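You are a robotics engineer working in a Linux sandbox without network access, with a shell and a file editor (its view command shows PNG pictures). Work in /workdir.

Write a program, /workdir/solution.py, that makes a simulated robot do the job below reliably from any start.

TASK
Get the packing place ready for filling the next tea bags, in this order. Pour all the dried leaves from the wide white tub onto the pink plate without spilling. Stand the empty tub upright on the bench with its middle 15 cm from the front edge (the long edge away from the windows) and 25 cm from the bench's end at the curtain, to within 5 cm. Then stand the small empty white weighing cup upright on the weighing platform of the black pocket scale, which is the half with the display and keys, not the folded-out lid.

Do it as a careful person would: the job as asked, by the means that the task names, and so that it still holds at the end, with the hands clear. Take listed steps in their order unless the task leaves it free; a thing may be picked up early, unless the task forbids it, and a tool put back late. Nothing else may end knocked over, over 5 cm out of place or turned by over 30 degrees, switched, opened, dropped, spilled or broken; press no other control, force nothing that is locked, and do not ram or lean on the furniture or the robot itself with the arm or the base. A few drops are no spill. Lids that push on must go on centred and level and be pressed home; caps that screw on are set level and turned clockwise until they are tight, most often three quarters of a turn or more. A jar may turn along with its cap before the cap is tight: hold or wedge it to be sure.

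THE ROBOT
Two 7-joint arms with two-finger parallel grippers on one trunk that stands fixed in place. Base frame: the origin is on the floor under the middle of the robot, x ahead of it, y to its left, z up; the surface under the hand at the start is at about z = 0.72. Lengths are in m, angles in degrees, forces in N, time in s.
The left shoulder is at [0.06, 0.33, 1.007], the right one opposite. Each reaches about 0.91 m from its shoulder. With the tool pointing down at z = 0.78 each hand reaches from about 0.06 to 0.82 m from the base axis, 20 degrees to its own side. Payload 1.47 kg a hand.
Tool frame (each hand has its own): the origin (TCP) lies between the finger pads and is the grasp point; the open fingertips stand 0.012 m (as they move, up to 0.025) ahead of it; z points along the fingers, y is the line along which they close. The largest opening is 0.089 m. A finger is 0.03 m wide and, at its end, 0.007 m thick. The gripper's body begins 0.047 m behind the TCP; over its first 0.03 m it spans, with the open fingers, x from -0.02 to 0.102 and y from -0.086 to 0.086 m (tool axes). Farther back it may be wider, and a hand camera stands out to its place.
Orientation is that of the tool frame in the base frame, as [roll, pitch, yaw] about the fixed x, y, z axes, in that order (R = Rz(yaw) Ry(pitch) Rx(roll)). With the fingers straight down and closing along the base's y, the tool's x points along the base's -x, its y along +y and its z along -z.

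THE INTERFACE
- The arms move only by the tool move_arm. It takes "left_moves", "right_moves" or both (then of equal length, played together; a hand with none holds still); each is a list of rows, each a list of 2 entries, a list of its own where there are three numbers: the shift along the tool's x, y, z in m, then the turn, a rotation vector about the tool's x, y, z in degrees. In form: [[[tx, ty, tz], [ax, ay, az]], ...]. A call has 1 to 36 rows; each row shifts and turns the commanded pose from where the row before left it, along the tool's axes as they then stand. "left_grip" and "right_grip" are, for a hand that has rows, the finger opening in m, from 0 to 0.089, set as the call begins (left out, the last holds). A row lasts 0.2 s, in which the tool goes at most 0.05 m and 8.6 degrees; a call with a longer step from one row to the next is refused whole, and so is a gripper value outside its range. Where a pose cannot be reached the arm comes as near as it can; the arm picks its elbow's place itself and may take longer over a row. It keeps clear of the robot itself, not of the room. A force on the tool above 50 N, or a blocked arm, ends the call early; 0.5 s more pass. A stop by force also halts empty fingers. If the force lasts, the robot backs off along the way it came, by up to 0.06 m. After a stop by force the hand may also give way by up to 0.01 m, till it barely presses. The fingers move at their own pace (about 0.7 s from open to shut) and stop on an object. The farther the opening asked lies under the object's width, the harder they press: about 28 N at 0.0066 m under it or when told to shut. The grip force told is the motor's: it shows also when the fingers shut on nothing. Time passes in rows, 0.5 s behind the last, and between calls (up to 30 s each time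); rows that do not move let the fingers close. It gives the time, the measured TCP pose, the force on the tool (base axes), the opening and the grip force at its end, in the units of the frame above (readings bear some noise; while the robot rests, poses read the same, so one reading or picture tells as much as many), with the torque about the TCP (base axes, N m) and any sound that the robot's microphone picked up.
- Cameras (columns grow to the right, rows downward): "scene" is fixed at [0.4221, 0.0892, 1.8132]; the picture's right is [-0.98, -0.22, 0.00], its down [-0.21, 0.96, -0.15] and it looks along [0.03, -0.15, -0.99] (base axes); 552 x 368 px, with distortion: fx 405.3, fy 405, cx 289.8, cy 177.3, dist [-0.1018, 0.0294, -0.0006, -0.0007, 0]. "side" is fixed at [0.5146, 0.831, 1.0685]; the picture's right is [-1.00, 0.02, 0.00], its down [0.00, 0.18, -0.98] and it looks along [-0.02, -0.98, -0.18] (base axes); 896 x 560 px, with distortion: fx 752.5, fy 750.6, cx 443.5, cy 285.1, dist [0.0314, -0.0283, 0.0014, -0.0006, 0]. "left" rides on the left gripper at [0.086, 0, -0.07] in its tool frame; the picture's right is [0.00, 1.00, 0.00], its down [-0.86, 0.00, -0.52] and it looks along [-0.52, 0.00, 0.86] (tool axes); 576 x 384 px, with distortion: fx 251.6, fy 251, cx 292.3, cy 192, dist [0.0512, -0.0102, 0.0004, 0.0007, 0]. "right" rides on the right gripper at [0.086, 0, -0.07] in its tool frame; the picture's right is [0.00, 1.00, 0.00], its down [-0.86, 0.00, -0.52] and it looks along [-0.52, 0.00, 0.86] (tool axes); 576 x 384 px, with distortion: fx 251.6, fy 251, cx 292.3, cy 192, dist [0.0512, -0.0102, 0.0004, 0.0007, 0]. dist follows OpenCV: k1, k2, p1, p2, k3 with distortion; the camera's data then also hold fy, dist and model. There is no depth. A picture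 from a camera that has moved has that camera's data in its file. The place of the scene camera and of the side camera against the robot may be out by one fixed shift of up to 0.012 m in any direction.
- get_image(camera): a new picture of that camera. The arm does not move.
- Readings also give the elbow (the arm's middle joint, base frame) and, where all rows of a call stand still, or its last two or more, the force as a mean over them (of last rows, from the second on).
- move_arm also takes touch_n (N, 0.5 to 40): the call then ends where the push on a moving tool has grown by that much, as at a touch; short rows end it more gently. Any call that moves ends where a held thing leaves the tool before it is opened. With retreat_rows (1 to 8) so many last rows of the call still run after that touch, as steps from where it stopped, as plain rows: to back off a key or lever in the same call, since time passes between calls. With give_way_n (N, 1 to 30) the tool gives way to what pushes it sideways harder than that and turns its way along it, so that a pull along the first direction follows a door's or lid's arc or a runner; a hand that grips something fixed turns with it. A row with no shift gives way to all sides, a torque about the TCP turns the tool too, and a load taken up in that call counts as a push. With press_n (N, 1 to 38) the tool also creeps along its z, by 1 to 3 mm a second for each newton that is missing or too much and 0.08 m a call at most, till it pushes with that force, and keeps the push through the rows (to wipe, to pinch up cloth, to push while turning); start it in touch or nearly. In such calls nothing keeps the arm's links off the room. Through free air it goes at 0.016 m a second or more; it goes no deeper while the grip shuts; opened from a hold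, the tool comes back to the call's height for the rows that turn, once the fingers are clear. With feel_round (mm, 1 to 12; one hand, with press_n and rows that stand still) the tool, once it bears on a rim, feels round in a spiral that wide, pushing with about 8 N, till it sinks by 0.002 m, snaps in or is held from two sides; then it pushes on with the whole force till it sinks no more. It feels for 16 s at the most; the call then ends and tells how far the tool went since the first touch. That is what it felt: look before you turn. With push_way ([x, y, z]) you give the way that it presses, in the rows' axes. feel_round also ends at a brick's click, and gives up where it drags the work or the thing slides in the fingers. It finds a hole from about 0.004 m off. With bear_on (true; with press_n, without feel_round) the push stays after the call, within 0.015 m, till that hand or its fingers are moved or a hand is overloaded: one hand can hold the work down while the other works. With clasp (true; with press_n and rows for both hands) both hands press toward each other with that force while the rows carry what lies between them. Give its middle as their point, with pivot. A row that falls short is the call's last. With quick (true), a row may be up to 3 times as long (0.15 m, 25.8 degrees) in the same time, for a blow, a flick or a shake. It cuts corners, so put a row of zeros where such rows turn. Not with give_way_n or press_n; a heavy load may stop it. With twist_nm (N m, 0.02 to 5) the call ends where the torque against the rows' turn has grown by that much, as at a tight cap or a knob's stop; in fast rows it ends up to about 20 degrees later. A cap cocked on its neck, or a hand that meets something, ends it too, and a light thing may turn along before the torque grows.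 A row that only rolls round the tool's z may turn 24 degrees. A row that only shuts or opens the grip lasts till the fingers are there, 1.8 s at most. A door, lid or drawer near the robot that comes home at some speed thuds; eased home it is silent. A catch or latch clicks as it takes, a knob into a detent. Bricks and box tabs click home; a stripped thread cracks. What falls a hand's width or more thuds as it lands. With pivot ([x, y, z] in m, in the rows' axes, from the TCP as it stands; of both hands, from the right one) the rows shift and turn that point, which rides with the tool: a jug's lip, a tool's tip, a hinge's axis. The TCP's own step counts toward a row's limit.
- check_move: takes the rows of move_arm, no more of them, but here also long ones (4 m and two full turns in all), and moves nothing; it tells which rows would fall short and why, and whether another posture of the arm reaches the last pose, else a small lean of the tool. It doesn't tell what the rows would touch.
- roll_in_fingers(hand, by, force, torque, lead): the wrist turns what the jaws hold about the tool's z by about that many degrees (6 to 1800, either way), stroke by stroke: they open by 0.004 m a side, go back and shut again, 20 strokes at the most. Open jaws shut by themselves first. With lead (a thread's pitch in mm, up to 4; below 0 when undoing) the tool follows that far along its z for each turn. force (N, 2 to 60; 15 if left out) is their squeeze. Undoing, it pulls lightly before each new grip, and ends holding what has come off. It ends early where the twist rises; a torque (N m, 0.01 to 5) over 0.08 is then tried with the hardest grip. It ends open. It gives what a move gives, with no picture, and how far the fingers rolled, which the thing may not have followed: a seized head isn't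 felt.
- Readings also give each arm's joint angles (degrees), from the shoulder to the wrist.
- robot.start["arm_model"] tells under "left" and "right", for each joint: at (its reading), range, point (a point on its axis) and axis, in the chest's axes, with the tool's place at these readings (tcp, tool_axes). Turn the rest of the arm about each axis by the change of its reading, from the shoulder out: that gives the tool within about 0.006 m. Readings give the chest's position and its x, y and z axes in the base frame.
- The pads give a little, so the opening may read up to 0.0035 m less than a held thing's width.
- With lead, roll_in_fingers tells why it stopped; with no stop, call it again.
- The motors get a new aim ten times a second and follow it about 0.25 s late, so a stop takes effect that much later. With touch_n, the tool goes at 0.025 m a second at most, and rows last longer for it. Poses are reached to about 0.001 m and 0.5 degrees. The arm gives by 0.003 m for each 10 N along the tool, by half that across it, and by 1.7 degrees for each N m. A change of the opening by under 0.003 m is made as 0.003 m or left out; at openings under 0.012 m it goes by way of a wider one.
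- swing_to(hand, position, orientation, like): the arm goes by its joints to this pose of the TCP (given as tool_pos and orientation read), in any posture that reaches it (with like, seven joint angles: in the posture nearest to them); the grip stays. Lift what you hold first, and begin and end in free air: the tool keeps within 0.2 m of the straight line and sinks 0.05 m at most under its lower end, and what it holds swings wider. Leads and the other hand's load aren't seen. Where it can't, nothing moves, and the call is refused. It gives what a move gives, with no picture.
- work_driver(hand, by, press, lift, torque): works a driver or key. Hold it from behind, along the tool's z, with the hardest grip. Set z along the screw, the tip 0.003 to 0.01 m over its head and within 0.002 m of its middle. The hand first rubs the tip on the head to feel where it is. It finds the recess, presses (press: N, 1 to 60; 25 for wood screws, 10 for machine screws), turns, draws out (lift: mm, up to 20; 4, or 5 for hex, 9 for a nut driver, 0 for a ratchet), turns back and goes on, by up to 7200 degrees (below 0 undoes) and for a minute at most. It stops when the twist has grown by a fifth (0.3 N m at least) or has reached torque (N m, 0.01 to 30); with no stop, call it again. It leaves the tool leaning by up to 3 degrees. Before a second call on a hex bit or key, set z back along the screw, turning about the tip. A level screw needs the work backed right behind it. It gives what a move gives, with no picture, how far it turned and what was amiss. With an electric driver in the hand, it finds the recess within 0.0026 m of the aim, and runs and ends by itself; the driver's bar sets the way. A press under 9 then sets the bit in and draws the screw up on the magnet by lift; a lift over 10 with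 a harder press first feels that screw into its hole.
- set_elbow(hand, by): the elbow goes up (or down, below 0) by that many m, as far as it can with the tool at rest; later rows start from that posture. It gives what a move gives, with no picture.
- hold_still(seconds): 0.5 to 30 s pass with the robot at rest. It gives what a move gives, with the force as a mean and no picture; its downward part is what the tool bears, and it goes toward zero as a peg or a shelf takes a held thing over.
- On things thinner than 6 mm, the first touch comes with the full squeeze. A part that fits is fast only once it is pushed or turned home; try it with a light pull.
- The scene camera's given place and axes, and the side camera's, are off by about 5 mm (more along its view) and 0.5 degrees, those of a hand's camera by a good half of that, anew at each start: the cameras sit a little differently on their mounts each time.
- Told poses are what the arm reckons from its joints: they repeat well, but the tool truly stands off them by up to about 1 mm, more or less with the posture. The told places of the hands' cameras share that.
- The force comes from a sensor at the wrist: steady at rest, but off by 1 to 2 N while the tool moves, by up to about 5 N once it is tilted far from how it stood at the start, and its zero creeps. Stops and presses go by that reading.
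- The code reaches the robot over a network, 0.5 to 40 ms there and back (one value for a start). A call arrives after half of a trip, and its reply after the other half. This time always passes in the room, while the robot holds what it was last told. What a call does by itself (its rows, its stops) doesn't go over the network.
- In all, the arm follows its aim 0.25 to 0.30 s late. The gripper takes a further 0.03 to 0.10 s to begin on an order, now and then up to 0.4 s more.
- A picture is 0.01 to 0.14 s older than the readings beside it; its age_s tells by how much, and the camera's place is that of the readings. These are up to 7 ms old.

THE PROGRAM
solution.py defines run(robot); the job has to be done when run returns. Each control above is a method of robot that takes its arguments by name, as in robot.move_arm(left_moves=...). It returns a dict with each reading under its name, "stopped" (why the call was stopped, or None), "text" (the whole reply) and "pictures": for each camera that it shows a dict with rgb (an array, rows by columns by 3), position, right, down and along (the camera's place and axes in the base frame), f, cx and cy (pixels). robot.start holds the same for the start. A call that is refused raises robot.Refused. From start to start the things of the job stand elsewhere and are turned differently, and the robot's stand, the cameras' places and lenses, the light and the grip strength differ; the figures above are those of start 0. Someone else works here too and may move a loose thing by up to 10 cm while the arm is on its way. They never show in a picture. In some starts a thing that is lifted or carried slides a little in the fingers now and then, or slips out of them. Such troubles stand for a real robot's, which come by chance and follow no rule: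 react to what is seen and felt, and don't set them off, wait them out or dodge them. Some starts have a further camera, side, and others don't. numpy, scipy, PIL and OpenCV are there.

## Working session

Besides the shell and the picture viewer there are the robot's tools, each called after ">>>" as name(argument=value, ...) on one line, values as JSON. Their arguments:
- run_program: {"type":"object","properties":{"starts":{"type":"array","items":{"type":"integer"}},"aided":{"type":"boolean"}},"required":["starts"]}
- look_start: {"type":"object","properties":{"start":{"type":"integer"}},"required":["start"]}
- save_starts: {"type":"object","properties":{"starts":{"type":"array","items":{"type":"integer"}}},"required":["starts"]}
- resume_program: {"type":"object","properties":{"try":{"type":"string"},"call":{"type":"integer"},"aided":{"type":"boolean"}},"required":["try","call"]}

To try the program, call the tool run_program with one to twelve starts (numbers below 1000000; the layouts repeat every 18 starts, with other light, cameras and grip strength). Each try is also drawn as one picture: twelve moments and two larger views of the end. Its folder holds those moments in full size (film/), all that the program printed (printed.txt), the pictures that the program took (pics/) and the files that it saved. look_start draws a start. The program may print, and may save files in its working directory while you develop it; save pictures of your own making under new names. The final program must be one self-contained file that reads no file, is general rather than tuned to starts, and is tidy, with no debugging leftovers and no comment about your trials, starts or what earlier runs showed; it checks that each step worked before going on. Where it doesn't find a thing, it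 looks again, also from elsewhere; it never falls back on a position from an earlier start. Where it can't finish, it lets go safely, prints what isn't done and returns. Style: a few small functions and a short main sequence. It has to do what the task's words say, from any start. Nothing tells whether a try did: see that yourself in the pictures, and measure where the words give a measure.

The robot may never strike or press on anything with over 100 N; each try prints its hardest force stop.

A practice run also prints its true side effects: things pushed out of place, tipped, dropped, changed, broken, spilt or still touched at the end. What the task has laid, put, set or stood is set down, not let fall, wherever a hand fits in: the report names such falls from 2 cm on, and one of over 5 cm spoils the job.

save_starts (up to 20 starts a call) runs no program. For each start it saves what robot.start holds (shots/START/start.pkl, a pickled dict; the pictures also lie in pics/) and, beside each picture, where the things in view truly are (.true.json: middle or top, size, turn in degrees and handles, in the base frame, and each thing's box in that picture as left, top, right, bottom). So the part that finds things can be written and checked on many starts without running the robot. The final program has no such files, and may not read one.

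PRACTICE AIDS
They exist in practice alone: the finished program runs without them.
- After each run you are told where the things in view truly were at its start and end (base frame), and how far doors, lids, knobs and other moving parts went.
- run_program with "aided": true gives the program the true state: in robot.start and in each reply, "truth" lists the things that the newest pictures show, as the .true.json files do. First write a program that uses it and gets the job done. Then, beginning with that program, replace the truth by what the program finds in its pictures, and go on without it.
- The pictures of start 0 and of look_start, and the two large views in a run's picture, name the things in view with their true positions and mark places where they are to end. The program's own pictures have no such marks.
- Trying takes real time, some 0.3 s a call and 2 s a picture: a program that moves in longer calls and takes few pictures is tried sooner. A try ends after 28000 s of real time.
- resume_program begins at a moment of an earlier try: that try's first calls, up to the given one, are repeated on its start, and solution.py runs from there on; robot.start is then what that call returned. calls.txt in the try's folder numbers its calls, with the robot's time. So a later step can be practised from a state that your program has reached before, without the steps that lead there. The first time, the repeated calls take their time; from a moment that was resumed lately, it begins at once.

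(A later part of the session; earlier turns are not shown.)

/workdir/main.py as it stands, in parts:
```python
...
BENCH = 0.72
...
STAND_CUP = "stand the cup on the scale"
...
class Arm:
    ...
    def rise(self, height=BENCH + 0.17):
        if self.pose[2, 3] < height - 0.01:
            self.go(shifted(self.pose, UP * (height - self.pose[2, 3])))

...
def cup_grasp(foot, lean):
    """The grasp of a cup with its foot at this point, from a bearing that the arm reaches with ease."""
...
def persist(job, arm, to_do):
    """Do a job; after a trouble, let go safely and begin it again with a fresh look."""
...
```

>>> run_program(starts=[301,303,305,307,309,311,313,315], aided=true)

```text
start 301: the program ran to its end; ended at 70 s after 58 calls; force stops 0; side effects: none; picture: runs/035_start301/film.png
truly, at the start (base frame, m): leaf tub middle [0.469, 0.138, 0.748], turned -12.0 degrees; plastic plate middle [0.865, 0.11, 0.734], turned -90.0 degrees; packing bench top [0.685, -0.21, 0.72], turned -90.0 degrees; weighing cup middle [0.393, -0.103, 0.738], turned -169.0 degrees; scale platform top [0.593, -0.045, 0.737], turned 119.0 degrees; scale lid middle [0.576, 0.013, 0.735], turned to 180.0 degrees (shut 0.0, open 180.0); pocket scale middle [0.605, -0.04, 0.728], turned 119.0 degrees; scale tare key middle [0.618, -0.011, 0.734], slid to -0.0 (shut 0.0, open 0.002)
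truly, at the end (base frame, m): leaf tub middle [0.469, 0.138, 0.748], turned -12.0 degrees; plastic plate middle [0.865, 0.11, 0.734], turned -90.0 degrees; packing bench top [0.685, -0.21, 0.72], turned -90.0 degrees; weighing cup middle [0.592, -0.044, 0.755], turned 177.0 degrees; scale platform top [0.593, -0.045, 0.737], turned 119.0 degrees; scale lid middle [0.576, 0.013, 0.735], turned to 180.0 degrees (shut 0.0, open 180.0); scale tare key middle [0.618, -0.011, 0.734], slid to -0.0 (shut 0.0, open 0.002); pocket scale middle [0.605, -0.04, 0.728], turned 119.0 degrees; scale power key middle [0.627, -0.006, 0.734], slid to -0.0 (shut 0.0, open 0.002); dried leaf middle [0.674, 0.026, 0.724], turned 45.0 degrees; crimping iron jaw middle [0.701, -0.043, 0.735], turned to 16.0 degrees (shut 16.0, open 0.0); dried leaf middle [0.686, 0.038, 0.724], turned 8.0 degrees; crimping iron switch middle [0.739, -0.081, 0.747], slid to 0.007 (shut 0.0, open 0.007); mini crimping iron middle [0.732, -0.062, 0.735], turned 93.0 degrees; unsealed tea bag middle [0.699, 0.113, 0.725], its own corners [[0.721, 0.153, 0.726], [0.667, 0.146, 0.726], [0.677, 0.076, 0.725], [0.731, 0.084, 0.725]], 100% lying open; plastic spoon middle [0.869, 0.075, 0.73], turned 71.0 degrees
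truly, parts that move: scale lid turns from 0 (shut) to 180 (open) degrees: 180 at the start, 180 to 180 on the way, 180 at the end; scale tare key slides from 0 (shut) to 2 (open) mm: -0 at the start, -0 to -0 on the way, -0 at the end; scale power key slides from 0 (shut) to 2 (open) mm: -0 at the start, -0 to -0 on the way, -0 at the end; crimping iron switch slides from 0 (shut) to 7 (open) mm: 7 at the start, 7 to 7 on the way, 7 at the end; crimping iron jaw turns from 16 (shut) to 0 (open) degrees: 16 at the start, 16 to 16 on the way, 16 at the end

start 303: the program ran to its end; ended at 72 s after 52 calls; force stops 0; side effects: none; picture: runs/035_start303/film.png
truly, at the start (base frame, m): leaf tub middle [0.368, -0.057, 0.748], turned -132.0 degrees; plastic plate middle [0.765, 0.01, 0.734], turned -90.0 degrees; packing bench top [0.585, -0.31, 0.72], turned -90.0 degrees; weighing cup middle [0.494, -0.432, 0.738], turned -18.0 degrees; scale platform top [0.727, -0.17, 0.74], turned -96.0 degrees; leaf sack middle [0.727, -0.457, 0.908], turned -90.0 degrees; crimping iron jaw middle [0.601, -0.143, 0.735], turned to 16.0 degrees (shut 16.0, open 0.0); mini crimping iron middle [0.632, -0.162, 0.735], turned 93.0 degrees; scale lid middle [0.708, -0.227, 0.739], turned to 180.0 degrees (shut 0.0, open 180.0); scale power key middle [0.676, -0.182, 0.737], slid to -0.0 (shut 0.0, open 0.002); scale tare key middle [0.687, -0.183, 0.737], slid to -0.0 (shut 0.0, open 0.002); dried leaf middle [0.574, -0.074, 0.724], turned 45.0 degrees; pocket scale middle [0.714, -0.167, 0.732], turned -96.0 degrees; crimping iron cord middle [0.652, -0.59, 0.729]; dried leaf middle [0.586, -0.062, 0.724], turned 8.0 degrees; unsealed tea bag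 middle [0.599, 0.013, 0.725], its own corners [[0.621, 0.053, 0.726], [0.567, 0.046, 0.726], [0.577, -0.024, 0.725], [0.631, -0.016, 0.725]], 100% lying open
truly, at the end (base frame, m): leaf tub middle [0.368, -0.057, 0.748], turned -132.0 degrees; plastic plate middle [0.765, 0.01, 0.734], turned -90.0 degrees; packing bench top [0.585, -0.31, 0.72], turned -90.0 degrees; weighing cup middle [0.724, -0.172, 0.758], turned 100.0 degrees; scale platform top [0.727, -0.17, 0.74], turned -96.0 degrees; scale tare key middle [0.687, -0.183, 0.737], slid to -0.0 (shut 0.0, open 0.002); scale power key middle [0.676, -0.182, 0.737], slid to -0.0 (shut 0.0, open 0.002); pocket scale middle [0.714, -0.167, 0.732], turned -96.0 degrees; crimping iron switch middle [0.638, -0.181, 0.747], slid to 0.007 (shut 0.0, open 0.007); scale lid middle [0.708, -0.227, 0.739], turned to 180.0 degrees (shut 0.0, open 180.0); mini crimping iron middle [0.63, -0.162, 0.735], turned 96.0 degrees; crimping iron jaw middle [0.597, -0.145, 0.735], turned to 16.0 degrees (shut 16.0, open 0.0); dried leaf middle [0.822, -0.229, 0.724], turned -60.0 degrees; dry stalk middle [0.747, -0.291, 0.724], turned -90.0 degrees; dried leaf middle [0.586, -0.062, 0.724], turned 8.0 degrees; plastic spoon middle [0.769, -0.024, 0.73], turned 71.0 degrees
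truly, parts that move: crimping iron jaw turns from 16 (shut) to 0 (open) degrees: 16 at the start, 16 to 16 on the way, 16 at the end; scale lid turns from 0 (shut) to 180 (open) degrees: 180 at the start, 180 to 180 on the way, 180 at the end; scale power key slides from 0 (shut) to 2 (open) mm: -0 at the start, -0 to -0 on the way, -0 at the end; scale tare key slides from 0 (shut) to 2 (open) mm: -0 at the start, -0 to -0 on the way, -0 at the end; crimping iron switch slides from 0 (shut) to 7 (open) mm: 7 at the start, 7 to 7 on the way, 7 at the end

start 305: the program ran to its end; ended at 66 s after 52 calls; force stops 0; side effects: none; picture: runs/035_start305/film.png
truly, at the start (base frame, m): leaf tub middle [0.358, 0.028, 0.748], turned -154.0 degrees; plastic plate middle [0.815, 0.01, 0.734], turned -90.0 degrees; packing bench top [0.635, -0.31, 0.72], turned -90.0 degrees; weighing cup middle [0.546, -0.276, 0.738], turned 50.0 degrees; scale platform top [0.782, -0.186, 0.74], turned -28.0 degrees; crimping iron jaw middle [0.651, -0.143, 0.735], turned to 16.0 degrees (shut 16.0, open 0.0); unsealed tea bag middle [0.649, 0.013, 0.725], its own corners [[0.671, 0.053, 0.726], [0.617, 0.046, 0.726], [0.627, -0.024, 0.725], [0.681, -0.016, 0.725]], 100% lying open; dried leaf middle [0.624, -0.074, 0.724], turned 45.0 degrees; mini crimping iron middle [0.682, -0.162, 0.735], turned 93.0 degrees; dried leaf middle [0.702, 0.194, 0.724], turned -15.0 degrees; dried leaf middle [0.636, -0.062, 0.724], turned 8.0 degrees
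truly, at the end (base frame, m): leaf tub middle [0.358, 0.028, 0.748], turned -154.0 degrees; plastic plate middle [0.815, 0.01, 0.734], turned -90.0 degrees; packing bench top [0.635, -0.31, 0.72], turned -90.0 degrees; weighing cup middle [0.783, -0.185, 0.758], turned 40.0 degrees; scale platform top [0.782, -0.186, 0.74], turned -28.0 degrees; crimping iron switch middle [0.689, -0.181, 0.747], slid to 0.007 (shut 0.0, open 0.007); pocket scale middle [0.774, -0.197, 0.732], turned -28.0 degrees; scale tare key middle [0.779, -0.227, 0.737], slid to -0.0 (shut 0.0, open 0.002); scale power key middle [0.774, -0.237, 0.737], slid to -0.0 (shut 0.0, open 0.002); mini crimping iron middle [0.682, -0.162, 0.735], turned 93.0 degrees; scale lid middle [0.828, -0.225, 0.739], turned to 180.0 degrees (shut 0.0, open 180.0); crimping iron jaw middle [0.651, -0.143, 0.735], turned to 16.0 degrees (shut 16.0, open 0.0); dry stalk middle [0.797, -0.291, 0.724], turned -90.0 degrees; dried leaf middle [0.872, -0.229, 0.724], turned -60.0 degrees; dried leaf middle [0.789, -0.309, 0.724], turned 10.0 degrees; dried leaf middle [0.636, -0.062, 0.724], turned 8.0 degrees
truly, parts that move: crimping iron jaw turns from 16 (shut) to 0 (open) degrees: 16 at the start, 16 to 16 on the way, 16 at the end; scale tare key slides from 0 (shut) to 2 (open) mm: -0 at the start, -0 to -0 on the way, -0 at the end; scale power key slides from 0 (shut) to 2 (open) mm: -0 at the start, -0 to -0 on the way, -0 at the end; scale lid turns from 0 (shut) to 180 (open) degrees: 180 at the start, 180 to 180 on the way, 180 at the end; crimping iron switch slides from 0 (shut) to 7 (open) mm: 7 at the start, 7 to 7 on the way, 7 at the end

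start 307: the program ran to its end; ended at 75 s after 56 calls; force stops 0; side effects: none; picture: runs/035_start307/film.png
truly, at the start (base frame, m): leaf tub middle [0.302, -0.174, 0.748], turned -25.0 degrees; plastic plate middle [0.765, 0.01, 0.734], turned -90.0 degrees; packing bench top [0.585, -0.31, 0.72], turned -90.0 degrees; weighing cup middle [0.417, -0.399, 0.738], turned -146.0 degrees; scale platform top [0.751, -0.189, 0.74], turned -31.0 degrees; unsealed tea bag middle [0.599, 0.013, 0.725], its own corners [[0.621, 0.053, 0.726], [0.567, 0.046, 0.726], [0.577, -0.023, 0.725], [0.631, -0.016, 0.725]], 100% lying open; dried leaf middle [0.586, -0.062, 0.724], turned 8.0 degrees; dried leaf middle [0.574, -0.074, 0.724], turned 45.0 degrees; leaf sack middle [0.727, -0.457, 0.908], turned -90.0 degrees; crimping iron jaw middle [0.601, -0.143, 0.735], turned to 16.0 degrees (shut 16.0, open 0.0); dried leaf middle [0.651, 0.194, 0.724], turned -15.0 degrees; mini crimping iron middle [0.632, -0.162, 0.735], turned 93.0 degrees; dried leaf middle [0.645, 0.248, 0.724], turned 15.0 degrees; plastic spoon middle [0.769, -0.024, 0.73], turned 71.0 degrees; crimping iron cord middle [0.653, -0.59, 0.729]; scale power key middle [0.74, -0.24, 0.737], slid to -0.0 (shut 0.0, open 0.002)
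truly, at the end (base frame, m): leaf tub middle [0.302, -0.174, 0.748], turned -25.0 degrees; plastic plate middle [0.765, 0.01, 0.734], turned -90.0 degrees; packing bench top [0.585, -0.31, 0.72], turned -90.0 degrees; weighing cup middle [0.752, -0.189, 0.758], turned 12.0 degrees; scale platform top [0.751, -0.189, 0.74], turned -31.0 degrees; pocket scale middle [0.742, -0.199, 0.732], turned -31.0 degrees; scale tare key middle [0.746, -0.23, 0.737], slid to -0.0 (shut 0.0, open 0.002); scale power key middle [0.74, -0.24, 0.737], slid to -0.0 (shut 0.0, open 0.002); crimping iron switch middle [0.639, -0.181, 0.747], slid to 0.007 (shut 0.0, open 0.007); scale lid middle [0.794, -0.231, 0.739], turned to 180.0 degrees (shut 0.0, open 180.0); mini crimping iron middle [0.632, -0.162, 0.735], turned 93.0 degrees; dry stalk middle [0.747, -0.291, 0.724], turned -90.0 degrees; crimping iron jaw middle [0.601, -0.143, 0.735], turned to 16.0 degrees (shut 16.0, open 0.0); dried leaf middle [0.739, -0.309, 0.724], turned 10.0 degrees; plastic spoon middle [0.769, -0.024, 0.73], turned 71.0 degrees; dried leaf middle [0.586, -0.062, 0.724], turned 8.0 degrees
truly, parts that move: crimping iron jaw turns from 16 (shut) to 0 (open) degrees: 16 at the start, 16 to 16 on the way, 16 at the end; scale power key slides from 0 (shut) to 2 (open) mm: -0 at the start, -0 to -0 on the way, -0 at the end; scale tare key slides from 0 (shut) to 2 (open) mm: -0 at the start, -0 to -0 on the way, -0 at the end; scale lid turns from 0 (shut) to 180 (open) degrees: 180 at the start, 180 to 180 on the way, 180 at the end; crimping iron switch slides from 0 (shut) to 7 (open) mm: 7 at the start, 7 to 7 on the way, 7 at the end

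start 309: the program ran to its end; ended at 67 s after 52 calls; force stops 0; side effects: none; picture: runs/035_start309/film.png
truly, at the start (base frame, m): leaf tub middle [0.339, 0.178, 0.748], turned -26.0 degrees; plastic plate middle [0.765, 0.06, 0.734], turned -90.0 degrees; packing bench top [0.585, -0.26, 0.72], turned -90.0 degrees; weighing cup middle [0.317, -0.224, 0.738], turned 68.0 degrees; scale platform top [0.493, -0.12, 0.737], turned 69.0 degrees; unsealed tea bag middle [0.599, 0.063, 0.725], its own corners [[0.621, 0.103, 0.726], [0.567, 0.096, 0.726], [0.577, 0.027, 0.725], [0.631, 0.034, 0.725]], 100% lying open; pocket scale middle [0.505, -0.127, 0.728], turned 69.0 degrees; scale lid middle [0.527, -0.07, 0.735], turned to 180.0 degrees (shut 0.0, open 180.0); scale tare key middle [0.534, -0.118, 0.734], slid to -0.0 (shut 0.0, open 0.002); scale power key middle [0.545, -0.122, 0.734], slid to -0.0 (shut 0.0, open 0.002); dried leaf middle [0.586, -0.012, 0.724], turned 8.0 degrees; dried leaf middle [0.574, -0.024, 0.724], turned 45.0 degrees; crimping iron jaw middle [0.601, -0.093, 0.735], turned to 16.0 degrees (shut 16.0, open 0.0); mini crimping iron middle [0.632, -0.112, 0.735], turned 93.0 degrees
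truly, at the end (base frame, m): leaf tub middle [0.339, 0.178, 0.748], turned -26.0 degrees; plastic plate middle [0.765, 0.06, 0.734], turned -90.0 degrees; packing bench top [0.585, -0.26, 0.72], turned -90.0 degrees; weighing cup middle [0.494, -0.118, 0.755], turned 129.0 degrees; scale platform top [0.493, -0.12, 0.737], turned 69.0 degrees; pocket scale middle [0.505, -0.127, 0.728], turned 69.0 degrees; scale lid middle [0.527, -0.07, 0.735], turned to 180.0 degrees (shut 0.0, open 180.0); scale tare key middle [0.534, -0.118, 0.734], slid to -0.0 (shut 0.0, open 0.002); scale power key middle [0.545, -0.122, 0.734], slid to -0.0 (shut 0.0, open 0.002); crimping iron jaw middle [0.601, -0.093, 0.735], turned to 16.0 degrees (shut 16.0, open 0.0); dried leaf middle [0.574, -0.024, 0.724], turned 45.0 degrees; dried leaf middle [0.586, -0.012, 0.724], turned 8.0 degrees; crimping iron switch middle [0.639, -0.131, 0.747], slid to 0.007 (shut 0.0, open 0.007); mini crimping iron middle [0.632, -0.112, 0.735], turned 93.0 degrees; unsealed tea bag middle [0.599, 0.063, 0.725], its own corners [[0.621, 0.103, 0.726], [0.567, 0.096, 0.726], [0.577, 0.027, 0.725], [0.631, 0.034, 0.725]], 100% lying open; plastic spoon middle [0.769, 0.026, 0.73], turned 71.0 degrees
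truly, parts that move: scale lid turns from 0 (shut) to 180 (open) degrees: 180 at the start, 180 to 180 on the way, 180 at the end; scale tare key slides from 0 (shut) to 2 (open) mm: -0 at the start, -0 to -0 on the way, -0 at the end; scale power key slides from 0 (shut) to 2 (open) mm: -0 at the start, -0 to -0 on the way, -0 at the end; crimping iron jaw turns from 16 (shut) to 0 (open) degrees: 16 at the start, 16 to 16 on the way, 16 at the end; crimping iron switch slides from 0 (shut) to 7 (open) mm: 7 at the start, 7 to 7 on the way, 7 at the end

start 311: the program ran to its end; ended at 98 s after 64 calls; force stops 0; side effects: none; picture: runs/035_start311/film.png
truly, at the start (base frame, m): leaf tub middle [0.528, 0.223, 0.748], turned 20.0 degrees; plastic plate middle [0.815, 0.06, 0.734], turned -90.0 degrees; packing bench top [0.635, -0.26, 0.72], turned -90.0 degrees; weighing cup middle [0.578, -0.059, 0.738], turned 180.0 degrees; scale platform top [0.857, -0.236, 0.74], turned 106.0 degrees
truly, at the end (base frame, m): leaf tub middle [0.528, 0.223, 0.748], turned 20.0 degrees; plastic plate middle [0.815, 0.06, 0.734], turned -90.0 degrees; packing bench top [0.635, -0.26, 0.72], turned -90.0 degrees; weighing cup middle [0.856, -0.236, 0.758], turned -154.0 degrees; scale platform top [0.857, -0.236, 0.74], turned 106.0 degrees; scale lid middle [0.853, -0.176, 0.739], turned to 180.0 degrees (shut 0.0, open 180.0); scale tare key middle [0.888, -0.209, 0.737], slid to -0.0 (shut 0.0, open 0.002); pocket scale middle [0.87, -0.234, 0.732], turned 106.0 degrees; scale power key middle [0.899, -0.206, 0.737], slid to -0.0 (shut 0.0, open 0.002); dry stalk middle [0.797, -0.241, 0.724], turned -90.0 degrees; dried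 leaf middle [0.789, -0.259, 0.724], turned 10.0 degrees; leaf sack middle [0.777, -0.407, 0.908], turned -90.0 degrees; mini crimping iron middle [0.682, -0.112, 0.735], turned 93.0 degrees; empty plastic bag middle [0.938, -0.35, 0.73], its own corners [[0.882, -0.316, 0.728], [0.897, -0.393, 0.729], [0.997, -0.384, 0.732], [0.966, -0.307, 0.73]], 95% lying open; filter bag pack middle [1.009, -0.12, 0.739], turned -85.0 degrees; dried leaf middle [0.968, -0.072, 0.724], turned -125.0 degrees
truly, parts that move: crimping iron jaw turns from 16 (shut) to 0 (open) degrees: 16 at the start, 16 to 16 on the way, 16 at the end; scale lid turns from 0 (shut) to 180 (open) degrees: 180 at the start, 180 to 180 on the way, 180 at the end; scale tare key slides from 0 (shut) to 2 (open) mm: -0 at the start, -0 to -0 on the way, -0 at the end; scale power key slides from 0 (shut) to 2 (open) mm: -0 at the start, -0 to -0 on the way, -0 at the end; crimping iron switch slides from 0 (shut) to 7 (open) mm: 7 at the start, 7 to 7 on the way, 7 at the end

start 313: the program ran to its end; ended at 97 s after 64 calls; force stops 0; side effects: none; picture: runs/035_start313/film.png
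truly, at the start (base frame, m): leaf tub middle [0.392, -0.039, 0.748], turned -153.0 degrees; plastic plate middle [0.815, 0.01, 0.734], turned -90.0 degrees; packing bench top [0.635, -0.31, 0.72], turned -90.0 degrees; weighing cup middle [0.504, -0.288, 0.738], turned -47.0 degrees; scale platform top [0.752, -0.172, 0.74], turned 6.0 degrees; crimping iron jaw middle [0.651, -0.143, 0.735], turned to 16.0 degrees (shut 16.0, open 0.0); mini crimping iron middle [0.682, -0.162, 0.735], turned 93.0 degrees; dried leaf middle [0.624, -0.074, 0.724], turned 45.0 degrees; dried leaf middle [0.636, -0.062, 0.724], turned 8.0 degrees; leaf sack middle [0.777, -0.457, 0.908], turned -90.0 degrees; pocket scale middle [0.751, -0.185, 0.732], turned 6.0 degrees; scale power key middle [0.774, -0.219, 0.737], slid to -0.0 (shut 0.0, open 0.002); scale tare key middle [0.772, -0.208, 0.737], slid to -0.0 (shut 0.0, open 0.002)
truly, at the end (base frame, m): leaf tub middle [0.392, -0.039, 0.748], turned -153.0 degrees; plastic plate middle [0.815, 0.01, 0.734], turned -90.0 degrees; packing bench top [0.635, -0.31, 0.72], turned -90.0 degrees; weighing cup middle [0.752, -0.171, 0.758], turned -170.0 degrees; scale platform top [0.752, -0.172, 0.74], turned 6.0 degrees; crimping iron switch middle [0.689, -0.181, 0.747], slid to 0.007 (shut 0.0, open 0.007); mini crimping iron middle [0.682, -0.162, 0.735], turned 93.0 degrees; pocket scale middle [0.751, -0.185, 0.732], turned 6.0 degrees; scale tare key middle [0.772, -0.208, 0.737], slid to -0.0 (shut 0.0, open 0.002); scale power key middle [0.774, -0.219, 0.737], slid to -0.0 (shut 0.0, open 0.002); crimping iron jaw middle [0.651, -0.143, 0.735], turned to 16.0 degrees (shut 16.0, open 0.0); scale lid middle [0.812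, -0.179, 0.739], turned to 180.0 degrees (shut 0.0, open 180.0); dried leaf middle [0.636, -0.062, 0.724], turned 8.0 degrees; dried leaf middle [0.624, -0.074, 0.724], turned 45.0 degrees; dry stalk middle [0.797, -0.291, 0.724], turned -90.0 degrees; dried leaf middle [0.872, -0.229, 0.724], turned -60.0 degrees
truly, parts that move: crimping iron jaw turns from 16 (shut) to 0 (open) degrees: 16 at the start, 16 to 16 on the way, 16 at the end; scale power key slides from 0 (shut) to 2 (open) mm: -0 at the start, -0 to -0 on the way, -0 at the end; scale tare key slides from 0 (shut) to 2 (open) mm: -0 at the start, -0 to -0 on the way, -0 at the end; scale lid turns from 0 (shut) to 180 (open) degrees: 180 at the start, 180 to 180 on the way, 180 at the end; crimping iron switch slides from 0 (shut) to 7 (open) mm: 7 at the start, 7 to 7 on the way, 7 at the end

start 315: the program ran to its end; ended at 74 s after 52 calls; force stops 0; side effects: none; picture: runs/035_start315/film.png
truly, at the start (base frame, m): leaf tub middle [0.323, 0.252, 0.748], turned 59.0 degrees; plastic plate middle [0.765, 0.11, 0.734], turned -90.0 degrees; packing bench top [0.585, -0.21, 0.72], turned -90.0 degrees; weighing cup middle [0.329, -0.334, 0.738], turned 141.0 degrees; scale platform top [0.727, -0.07, 0.74], turned -96.0 degrees; crimping iron jaw middle [0.601, -0.043, 0.735], turned to 16.0 degrees (shut 16.0, open 0.0); mini crimping iron middle [0.632, -0.062, 0.735], turned 93.0 degrees; dried leaf middle [0.574, 0.026, 0.724], turned 45.0 degrees; scale power key middle [0.676, -0.082, 0.737], slid to -0.0 (shut 0.0, open 0.002); dried leaf middle [0.586, 0.038, 0.724], turned 8.0 degrees; scale tare key middle [0.687, -0.083, 0.737], slid to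 -0.0 (shut 0.0, open 0.002); scale lid middle [0.708, -0.127, 0.739], turned to 180.0 degrees (shut 0.0, open 180.0); leaf sack middle [0.727, -0.357, 0.908], turned -90.0 degrees; pocket scale middle [0.714, -0.067, 0.732], turned -96.0 degrees; unsealed tea bag middle [0.599, 0.113, 0.725], its own corners [[0.621, 0.153, 0.726], [0.567, 0.146, 0.726], [0.577, 0.076, 0.725], [0.631, 0.084, 0.725]], 100% lying open
truly, at the end (base frame, m): leaf tub middle [0.323, 0.252, 0.748], turned 59.0 degrees; plastic plate middle [0.765, 0.11, 0.734], turned -90.0 degrees; packing bench top [0.585, -0.21, 0.72], turned -90.0 degrees; weighing cup middle [0.725, -0.069, 0.758], turned -146.0 degrees; scale platform top [0.727, -0.07, 0.74], turned -96.0 degrees; scale tare key middle [0.687, -0.083, 0.737], slid to -0.0 (shut 0.0, open 0.002); scale power key middle [0.676, -0.082, 0.737], slid to -0.0 (shut 0.0, open 0.002); crimping iron switch middle [0.639, -0.081, 0.747], slid to 0.007 (shut 0.0, open 0.007); pocket scale middle [0.714, -0.067, 0.732], turned -96.0 degrees; scale lid middle [0.708, -0.127, 0.739], turned to 180.0 degrees (shut 0.0, open 180.0); mini crimping iron middle [0.632, -0.062, 0.735], turned 93.0 degrees; crimping iron jaw middle [0.601, -0.043, 0.735], turned to 16.0 degrees (shut 16.0, open 0.0); dried leaf middle [0.822, -0.129, 0.724], turned -60.0 degrees; dry stalk middle [0.747, -0.191, 0.724], turned -90.0 degrees; dried leaf middle [0.586, 0.038, 0.724], turned 8.0 degrees; plastic spoon middle [0.769, 0.076, 0.73], turned 71.0 degrees
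truly, parts that move: crimping iron jaw turns from 16 (shut) to 0 (open) degrees: 16 at the start, 16 to 16 on the way, 16 at the end; scale power key slides from 0 (shut) to 2 (open) mm: -0 at the start, -0 to -0 on the way, -0 at the end; scale tare key slides from 0 (shut) to 2 (open) mm: -0 at the start, -0 to -0 on the way, -0 at the end; scale lid turns from 0 (shut) to 180 (open) degrees: 180 at the start, 180 to 180 on the way, 180 at the end; crimping iron switch slides from 0 (shut) to 7 (open) mm: 7 at the start, 7 to 7 on the way, 7 at the end
```

```bash
cd /workdir && cp main.py solution.py; for d in runs/035*; do echo "== $d $(cat $d/printed.txt)"; sed -n '/DROPPED/,$p' $d/out.txt | grep -E "DROPPED|TROUBLE|REFUSED|TRUE cup" | cut -c1-130 | head -7; done
```

```text
== runs/035_start301 
   DROPPED u 0.37 az 27
   TROUBLE stand_cup ('dev drop',)
      TRUE cup [ 0.478 -0.01   0.738] yaw 176.0 tilt 0
      TRUE cup [ 0.479 -0.009  0.783] yaw 177.0 tilt 0
      TRUE cup [0.504 0.017 0.782] yaw 176.0 tilt 0
      TRUE cup [ 0.544 -0.008  0.782] yaw 176.0 tilt 0
      TRUE cup [ 0.592 -0.044  0.755] yaw 177.0 tilt 0
== runs/035_start303 
   DROPPED u 0.62 az 149
   TROUBLE stand_cup ('dev drop',)
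      TRUE cup [ 0.595 -0.271  0.741] yaw 105.0 tilt 0
      TRUE cup [ 0.594 -0.273  0.787] yaw 101.0 tilt 5
      TRUE cup [ 0.637 -0.108  0.788] yaw 101.0 tilt 10
      TRUE cup [ 0.675 -0.138  0.788] yaw 101.0 tilt 10
      TRUE cup [ 0.724 -0.172  0.758] yaw 100.0 tilt 0
== runs/035_start305 
   DROPPED u 0.42 az 59
   TROUBLE stand_cup ('dev drop',)
      TRUE cup [ 0.587 -0.205  0.738] yaw 47.0 tilt 0
      TRUE cup [ 0.586 -0.207  0.783] yaw 46.0 tilt 0
      TRUE cup [ 0.698 -0.126  0.782] yaw 46.0 tilt 0
      TRUE cup [ 0.733 -0.154  0.784] yaw 44.0 tilt 0
      TRUE cup [ 0.783 -0.185  0.758] yaw 40.0 tilt 0
== runs/035_start307 
   DROPPED u 0.61 az 166
   TROUBLE stand_cup ('dev drop',)
      TRUE cup [ 0.596 -0.301  0.741] yaw 16.0 tilt 0
      TRUE cup [ 0.594 -0.302  0.786] yaw 13.0 tilt 0
      TRUE cup [ 0.663 -0.127  0.787] yaw 13.0 tilt 0
      TRUE cup [ 0.703 -0.156  0.786] yaw 13.0 tilt 1
      TRUE cup [ 0.752 -0.189  0.758] yaw 12.0 tilt 0
== runs/035_start309 
   DROPPED u 0.60 az 44
   TROUBLE stand_cup ('dev drop',)
      TRUE cup [ 0.353 -0.094  0.738] yaw 123.0 tilt 0
      TRUE cup [ 0.352 -0.095  0.783] yaw 124.0 tilt 0
      TRUE cup [ 0.403 -0.055  0.783] yaw 129.0 tilt 1
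      TRUE cup [ 0.443 -0.085  0.783] yaw 129.0 tilt 1
      TRUE cup [ 0.494 -0.118  0.755] yaw 129.0 tilt 0
== runs/035_start311 
   DROPPED u 0.40 az 67
   TROUBLE stand_cup ('dev drop',)
      TRUE cup [ 0.593 -0.045  0.744] yaw 38.0 tilt 77
      TRUE cup [ 0.569 -0.056  0.738] yaw -153.0 tilt 0
      TRUE cup [ 0.568 -0.059  0.782] yaw -153.0 tilt 0
      TRUE cup [ 0.776 -0.182  0.783] yaw -153.0 tilt 0
      TRUE cup [ 0.807 -0.201  0.782] yaw -154.0 tilt 0
== runs/035_start313 
   DROPPED u 0.44 az 60
   TROUBLE stand_cup ('dev drop',)
      TRUE cup [ 0.541 -0.167  0.744] yaw 11.0 tilt 79
      TRUE cup [ 0.492 -0.278  0.738] yaw 174.0 tilt 0
      TRUE cup [ 0.491 -0.28   0.782] yaw 175.0 tilt 0
      TRUE cup [ 0.667 -0.114  0.783] yaw -171.0 tilt 0
      TRUE cup [ 0.704 -0.138  0.784] yaw -170.0 tilt 0
== runs/035_start315 
   DROPPED u 0.56 az 48
   TROUBLE stand_cup ('dev drop',)
      TRUE cup [ 0.488 -0.139  0.738] yaw -151.0 tilt 0
      TRUE cup [ 0.489 -0.139  0.782] yaw -150.0 tilt 0
      TRUE cup [ 0.638 -0.005  0.782] yaw -150.0 tilt 0
      TRUE cup [ 0.68  -0.034  0.783] yaw -150.0 tilt 0
      TRUE cup [ 0.725 -0.069  0.758] yaw -146.0 tilt 0
```

```bash
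cd /workdir && cat > devres.py <<'EOF'

def _run(robot):
    right, to_do = Arm(robot, "right"), [STAND_CUP]
    right.last_held_at = right.pose
    right.taken_at = cup_grasp(np.array([0.504, -0.288, BENCH]), 35)
    try:
        persist(cup_job, right, to_do); right.rise()
    except Trouble as e: print(e, to_do)
EOF
cat main.py harness.py devres.py > solution.py
```

```text
(no output)
```

>>> resume_program(try="034_start4021", call=52, aided=true)

```text
start 4021: the program ran to its end; ended at 148 s after 40 calls; force stops 0; side effects: none; picture: runs/036_start4021/film.png
truly, at the start (base frame, m): leaf tub middle [0.392, -0.039, 0.748], turned -153.0 degrees; plastic plate middle [0.815, 0.01, 0.734], turned -90.0 degrees; packing bench top [0.635, -0.31, 0.72], turned -90.0 degrees; weighing cup middle [0.504, -0.288, 0.738], turned -47.0 degrees; scale platform top [0.752, -0.172, 0.74], turned 6.0 degrees; unsealed tea bag middle [0.649, 0.013, 0.725], its own corners [[0.671, 0.053, 0.726], [0.617, 0.046, 0.726], [0.627, -0.024, 0.725], [0.681, -0.016, 0.725]], 100% lying open
truly, at the end (base frame, m): leaf tub middle [0.432, 0.095, 0.748], turned -158.0 degrees; plastic plate middle [0.815, 0.01, 0.734], turned -90.0 degrees; packing bench top [0.635, -0.31, 0.72], turned -90.0 degrees; weighing cup middle [0.752, -0.171, 0.758], turned 178.0 degrees; scale platform top [0.752, -0.172, 0.74], turned 6.0 degrees; crimping iron switch middle [0.689, -0.181, 0.747], slid to 0.007 (shut 0.0, open 0.007); mini crimping iron middle [0.682, -0.162, 0.735], turned 93.0 degrees; pocket scale middle [0.751, -0.185, 0.732], turned 6.0 degrees; scale tare key middle [0.772, -0.208, 0.737], slid to -0.0 (shut 0.0, open 0.002);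 scale power key middle [0.774, -0.219, 0.737], slid to -0.0 (shut 0.0, open 0.002); scale lid middle [0.812, -0.179, 0.739], turned to 180.0 degrees (shut 0.0, open 180.0); crimping iron jaw middle [0.651, -0.143, 0.735], turned to 16.0 degrees (shut 16.0, open 0.0); dried leaf middle [0.636, -0.062, 0.724], turned 8.0 degrees; dried leaf middle [0.624, -0.074, 0.724], turned 45.0 degrees; dry stalk middle [0.797, -0.291, 0.724], turned -90.0 degrees; dried leaf middle [0.872, -0.229, 0.724], turned -60.0 degrees
truly, parts that move: crimping iron jaw turns from 16 (shut) to 0 (open) degrees: 16 at the start, 16 to 16 on the way, 16 at the end; scale tare key slides from 0 (shut) to 2 (open) mm: -0 at the start, -0 to -0 on the way, -0 at the end; scale power key slides from 0 (shut) to 2 (open) mm: -0 at the start, -0 to -0 on the way, -0 at the end; scale lid turns from 0 (shut) to 180 (open) degrees: 180 at the start, 180 to 180 on the way, 180 at the end; crimping iron switch slides from 0 (shut) to 7 (open) mm: 7 at the start, 7 to 7 on the way, 7 at the end
```

```bash
cd /workdir && cp main.py solution.py; cut -c1-170 runs/036*/out.txt | head -50
```

```text
      TRUE tub [0.432 0.095 0.748] yaw -158.0 tilt 0
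      TRUE plate [0.815 0.01  0.734] yaw -90.0 tilt 0
      TRUE cup [ 0.597 -0.184  0.746] yaw -88.0 tilt 68
      TRUE scale [ 0.752 -0.172  0.74 ] yaw 6.0 tilt None
1 seek>swing t85.7 r p[0.6197, -0.0803, 1.0494] q[45, 7, -19, 107, -19, 40, 40] F[-0.1, -0.4, -1.1] w0.0507 g0.2  
2 seek>look pic#0
      fit SCALE [ 0.7554 -0.1706  0.72  ] tilt 0 yaw 5 score 0.90
      fit SCALE [ 0.7554 -0.171   0.7192] tilt 0 yaw 5 score 0.88
      fit SCALE [ 0.815  -0.1908  0.7166] tilt 0 yaw -172 score 0.62
3 right_cup>grip t88.0 r p[0.6198, -0.0803, 1.0495] q[45, 7, -19, 107, -19, 40, 40] F[-0.3, -0.6, -0.5] w0.0884 g0.1  
4 right_cup>swing t89.6 r p[0.6027, -0.166, 0.9707] q[48, 9, -24, 115, -39, 46, 85] F[-0.3, -0.4, -0.5] w0.0884 g0.1  
5 right_cup>look pic#1
      fit LYING_CUP [ 0.6114 -0.1741  0.72  ] tilt 0 yaw 34 score 0.68
      fit LYING_CUP [ 0.6174 -0.1696  0.7249] tilt 18 yaw 33 score 0.98
      fit LYING_CUP [ 0.6174 -0.1718  0.7305] tilt 9 yaw 29 score 0.98
      fit LYING_CUP [ 0.6159 -0.1726  0.7399] tilt 0 yaw 30 score 0.97
      fit LYING_CUP [ 0.6099 -0.1756  0.7339] tilt 9 yaw 32 score 0.71
6 right_cup>swing t92.4 r p[0.6079, -0.1715, 0.8811] q[54, 19, -33, 119, -39, 32, 91] F[-0.3, -0.7, -0.4] w0.0889 g0.0  
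7 right_cup>look pic#2
      fit LYING_CUP [ 0.6107 -0.1741  0.72  ] tilt 0 yaw 34 score 0.67
      fit LYING_CUP [ 0.6178 -0.1718  0.7249] tilt 18 yaw 29 score 0.98
      fit LYING_CUP [ 0.6167 -0.1718  0.7297] tilt 9 yaw 30 score 0.98
      fit LYING_CUP [ 0.6156 -0.173   0.735 ] tilt 0 yaw 32 score 0.98
      fit LYING_CUP [ 0.6114 -0.1759  0.7342] tilt 9 yaw 34 score 0.75
8 right_cup>swing t95.5 r p[0.6065, -0.1771, 0.8611] q[21, 42, -4, 74, -3, 84, -17] F[0.3, -0.1, 0.5] w0.0884 g0.1  
9 right_cup>go t100.5 r p[0.6073, -0.1766, 0.7506] q[22, 50, -6, 77, -1, 72, -16] F[0.8, 0.0, 0.3] w0.0884 g0.0  
10 right_cup>squeeze>grip t101.6 r p[0.6073, -0.1766, 0.7506] q[22, 50, -6, 77, -1, 72, -16] F[0.3, 0.0, 0.0] w0.0551 g10.2  
11 right_cup>go t103.3 r p[0.6067, -0.1766, 0.8402] q[22, 43, -6, 75, -2, 82, -17] F[0.5, -0.6, -0.5] w0.0551 g9.7  
12 right_cup>swing t106.8 r p[0.5015, -0.285, 0.8407] q[70, 5, -55, 142, -58, 33, 114] F[-0.4, -0.6, -0.5] w0.0551 g9.9  
13 right_cup>set_down>go t114.6 r p[0.5015, -0.2847, 0.7564] q[64, 26, -51, 141, -57, 14, 123] F[-0.3, -0.5, 0.1] w0.0551 g10.4 stopped in row 36 (right hand): the force 
14 right_cup>set_down>grip t115.5 r p[0.5015, -0.2847, 0.7564] q[64, 26, -51, 141, -57, 14, 123] F[-0.2, -0.9, -0.7] w0.0853 g0.0  
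15 right_cup>set_down>go t118.0 r p[0.486, -0.2671, 0.8289] q[72, 5, -53, 144, -58, 34, 119] F[-0.2, -0.8, -0.6] w0.0853 g0.1  
16 right_cup>look pic#3
      TRUE cup [ 0.497 -0.275  0.738] yaw 162.0 tilt 0
      fit CUP [ 0.4996 -0.2737  0.7204] tilt 0 yaw 0 score 1.00
17 pick_cup>seek>rise>go t119.2 r p[0.4862, -0.2675, 0.8905] q[72, -9, -50, 142, -58, 49, 114] F[-0.3, -0.6, -0.7] w0.0853 g0.0  
18 pick_cup>seek>swing t121.6 r p[0.4401, -0.1206, 1.1202] q[19, -16, 11, 110, -2, 76, 30] F[-0.1, -0.4, -0.2] w0.0853 g0.1  
19 pick_cup>seek>look pic#4
      fit CUP [ 0.4986 -0.2716  0.72  ] tilt 0 yaw 0 score 1.00
20 pick_cup>swing t124.2 r p[0.4959, -0.269, 0.8808] q[-13, -5, 30, 144, -54, 36, 106] F[-0.5, -0.6, -0.4] w0.0853 g0.1  
21 pick_cup>grip t124.9 r p[0.4959, -0.269, 0.8808] q[-13, -5, 30, 144, -53, 36, 105] F[-0.4, -0.7, -0.5] w0.0889 g0.1  
22 pick_cup>close_in>go t125.8 r p[0.4959, -0.2687, 0.841] q[-13, 2, 31, 143, -65, 35, 117] F[-0.4, -0.8, -0.8] w0.0889 g0.0  
23 pick_cup>close_in>look pic#5
      fit CUP [ 0.4994 -0.2735  0.7219] tilt 0 yaw 0 score 1.00
24 pick_cup>close_in>go t126.8 r p[0.4963, -0.2704, 0.7908] q[-16, 12, 32, 141, -79, 37, 130] F[-0.7, -0.6, -0.5] w0.0889 g0.1  
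25 pick_cup>close_in>look pic#6
      fit CUP [ 0.499  -0.2735  0.7192] tilt 0 yaw 0 score 1.00
26 pick_cup>close_in>go t129.0 r p[0.4963, -0.2713, 0.751] q[-13, 21, 30, 138, -84, 41, 139] F[-0.3, -0.1, 0.0] w0.0889 g0.0  
27 pick_cup>close_in>look pic#7
      fit CUP [ 0.499  -0.2739  0.7189] tilt 0 yaw 0 score 1.00
```

```bash
cd /workdir && cp main.py solution.py && cp main.py main_v4.py && diff main_v3.py solution.py; awk 'length>110' solution.py
```

```text
164c164,166
<         best = agreement(pic, outline, places, axes, max(0.8 * step, 0.001)).argmax()
---
>         batches = [slice(i, i + 2000) for i in range(0, len(grid), 2000)]
>         margin = max(0.8 * step, 0.001)
>         best = np.hstack([agreement(pic, outline, places[b], axes[b], margin) for b in batches]).argmax()
179c181,184
<     pose, score = fit(pic, LYING_CUP, frame(point), (reach, reach, 0), (0, 0, 180))
---
>     """The cup on its side, flat or with one end propped up; None if not seen."""
>     pose = fit(pic, LYING_CUP, frame(point), (reach, reach, 0), (0, 0, 180))[0]
>     propped = [pose @ frame([0, 0, 0], turn([0, 1, 0], by)) for by in (-18, -9, 0, 9)]
>     score = max(fit(pic, LYING_CUP, near, (0.006, 0.006, 0.006), (0, 0, 8))[1] for near in propped)
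226c231
<         self.taken_at = None
---
>         self.taken_at, self.last_held_at, self.squeezed_to = None, None, OPEN
239c244,245
<         return self.reading[self.hand + "_grasp_force"] > 2.0 and self.width > 0.002
---
>         """Whether something keeps the fingers from closing as far as they were told to."""
>         return self.width > self.squeezed_to + 0.0015
258a265,266
>             if held:
>                 self.last_held_at = self.pose
286a295
>         self.squeezed_to = OPEN
289a299
>         self.squeezed_to, self.last_held_at = width, self.pose
555,556c565,566
< def right_cup(arm, near, scale):
<     """If the cup lies on its side near a pose, stand it up again where it was taken."""
---
> def right_cup(arm, scale):
>     """If the cup lies on its side near where it was last held, stand it up where it was taken."""
558,559c568,569
<     cup = near
<     for height, reach in ((0.22, 0.15), (0.13, 0.024)):
---
>     cup = arm.last_held_at
>     for height, reach in ((0.22, 0.2), (0.13, 0.024)):
576d585
<     left_off_at = arm.pose
578,579c587,588
<     if arm.taken_at is not None:
<         right_cup(arm, left_off_at, scale)
---
>     if arm.last_held_at is not None:
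>         right_cup(arm, scale)
```

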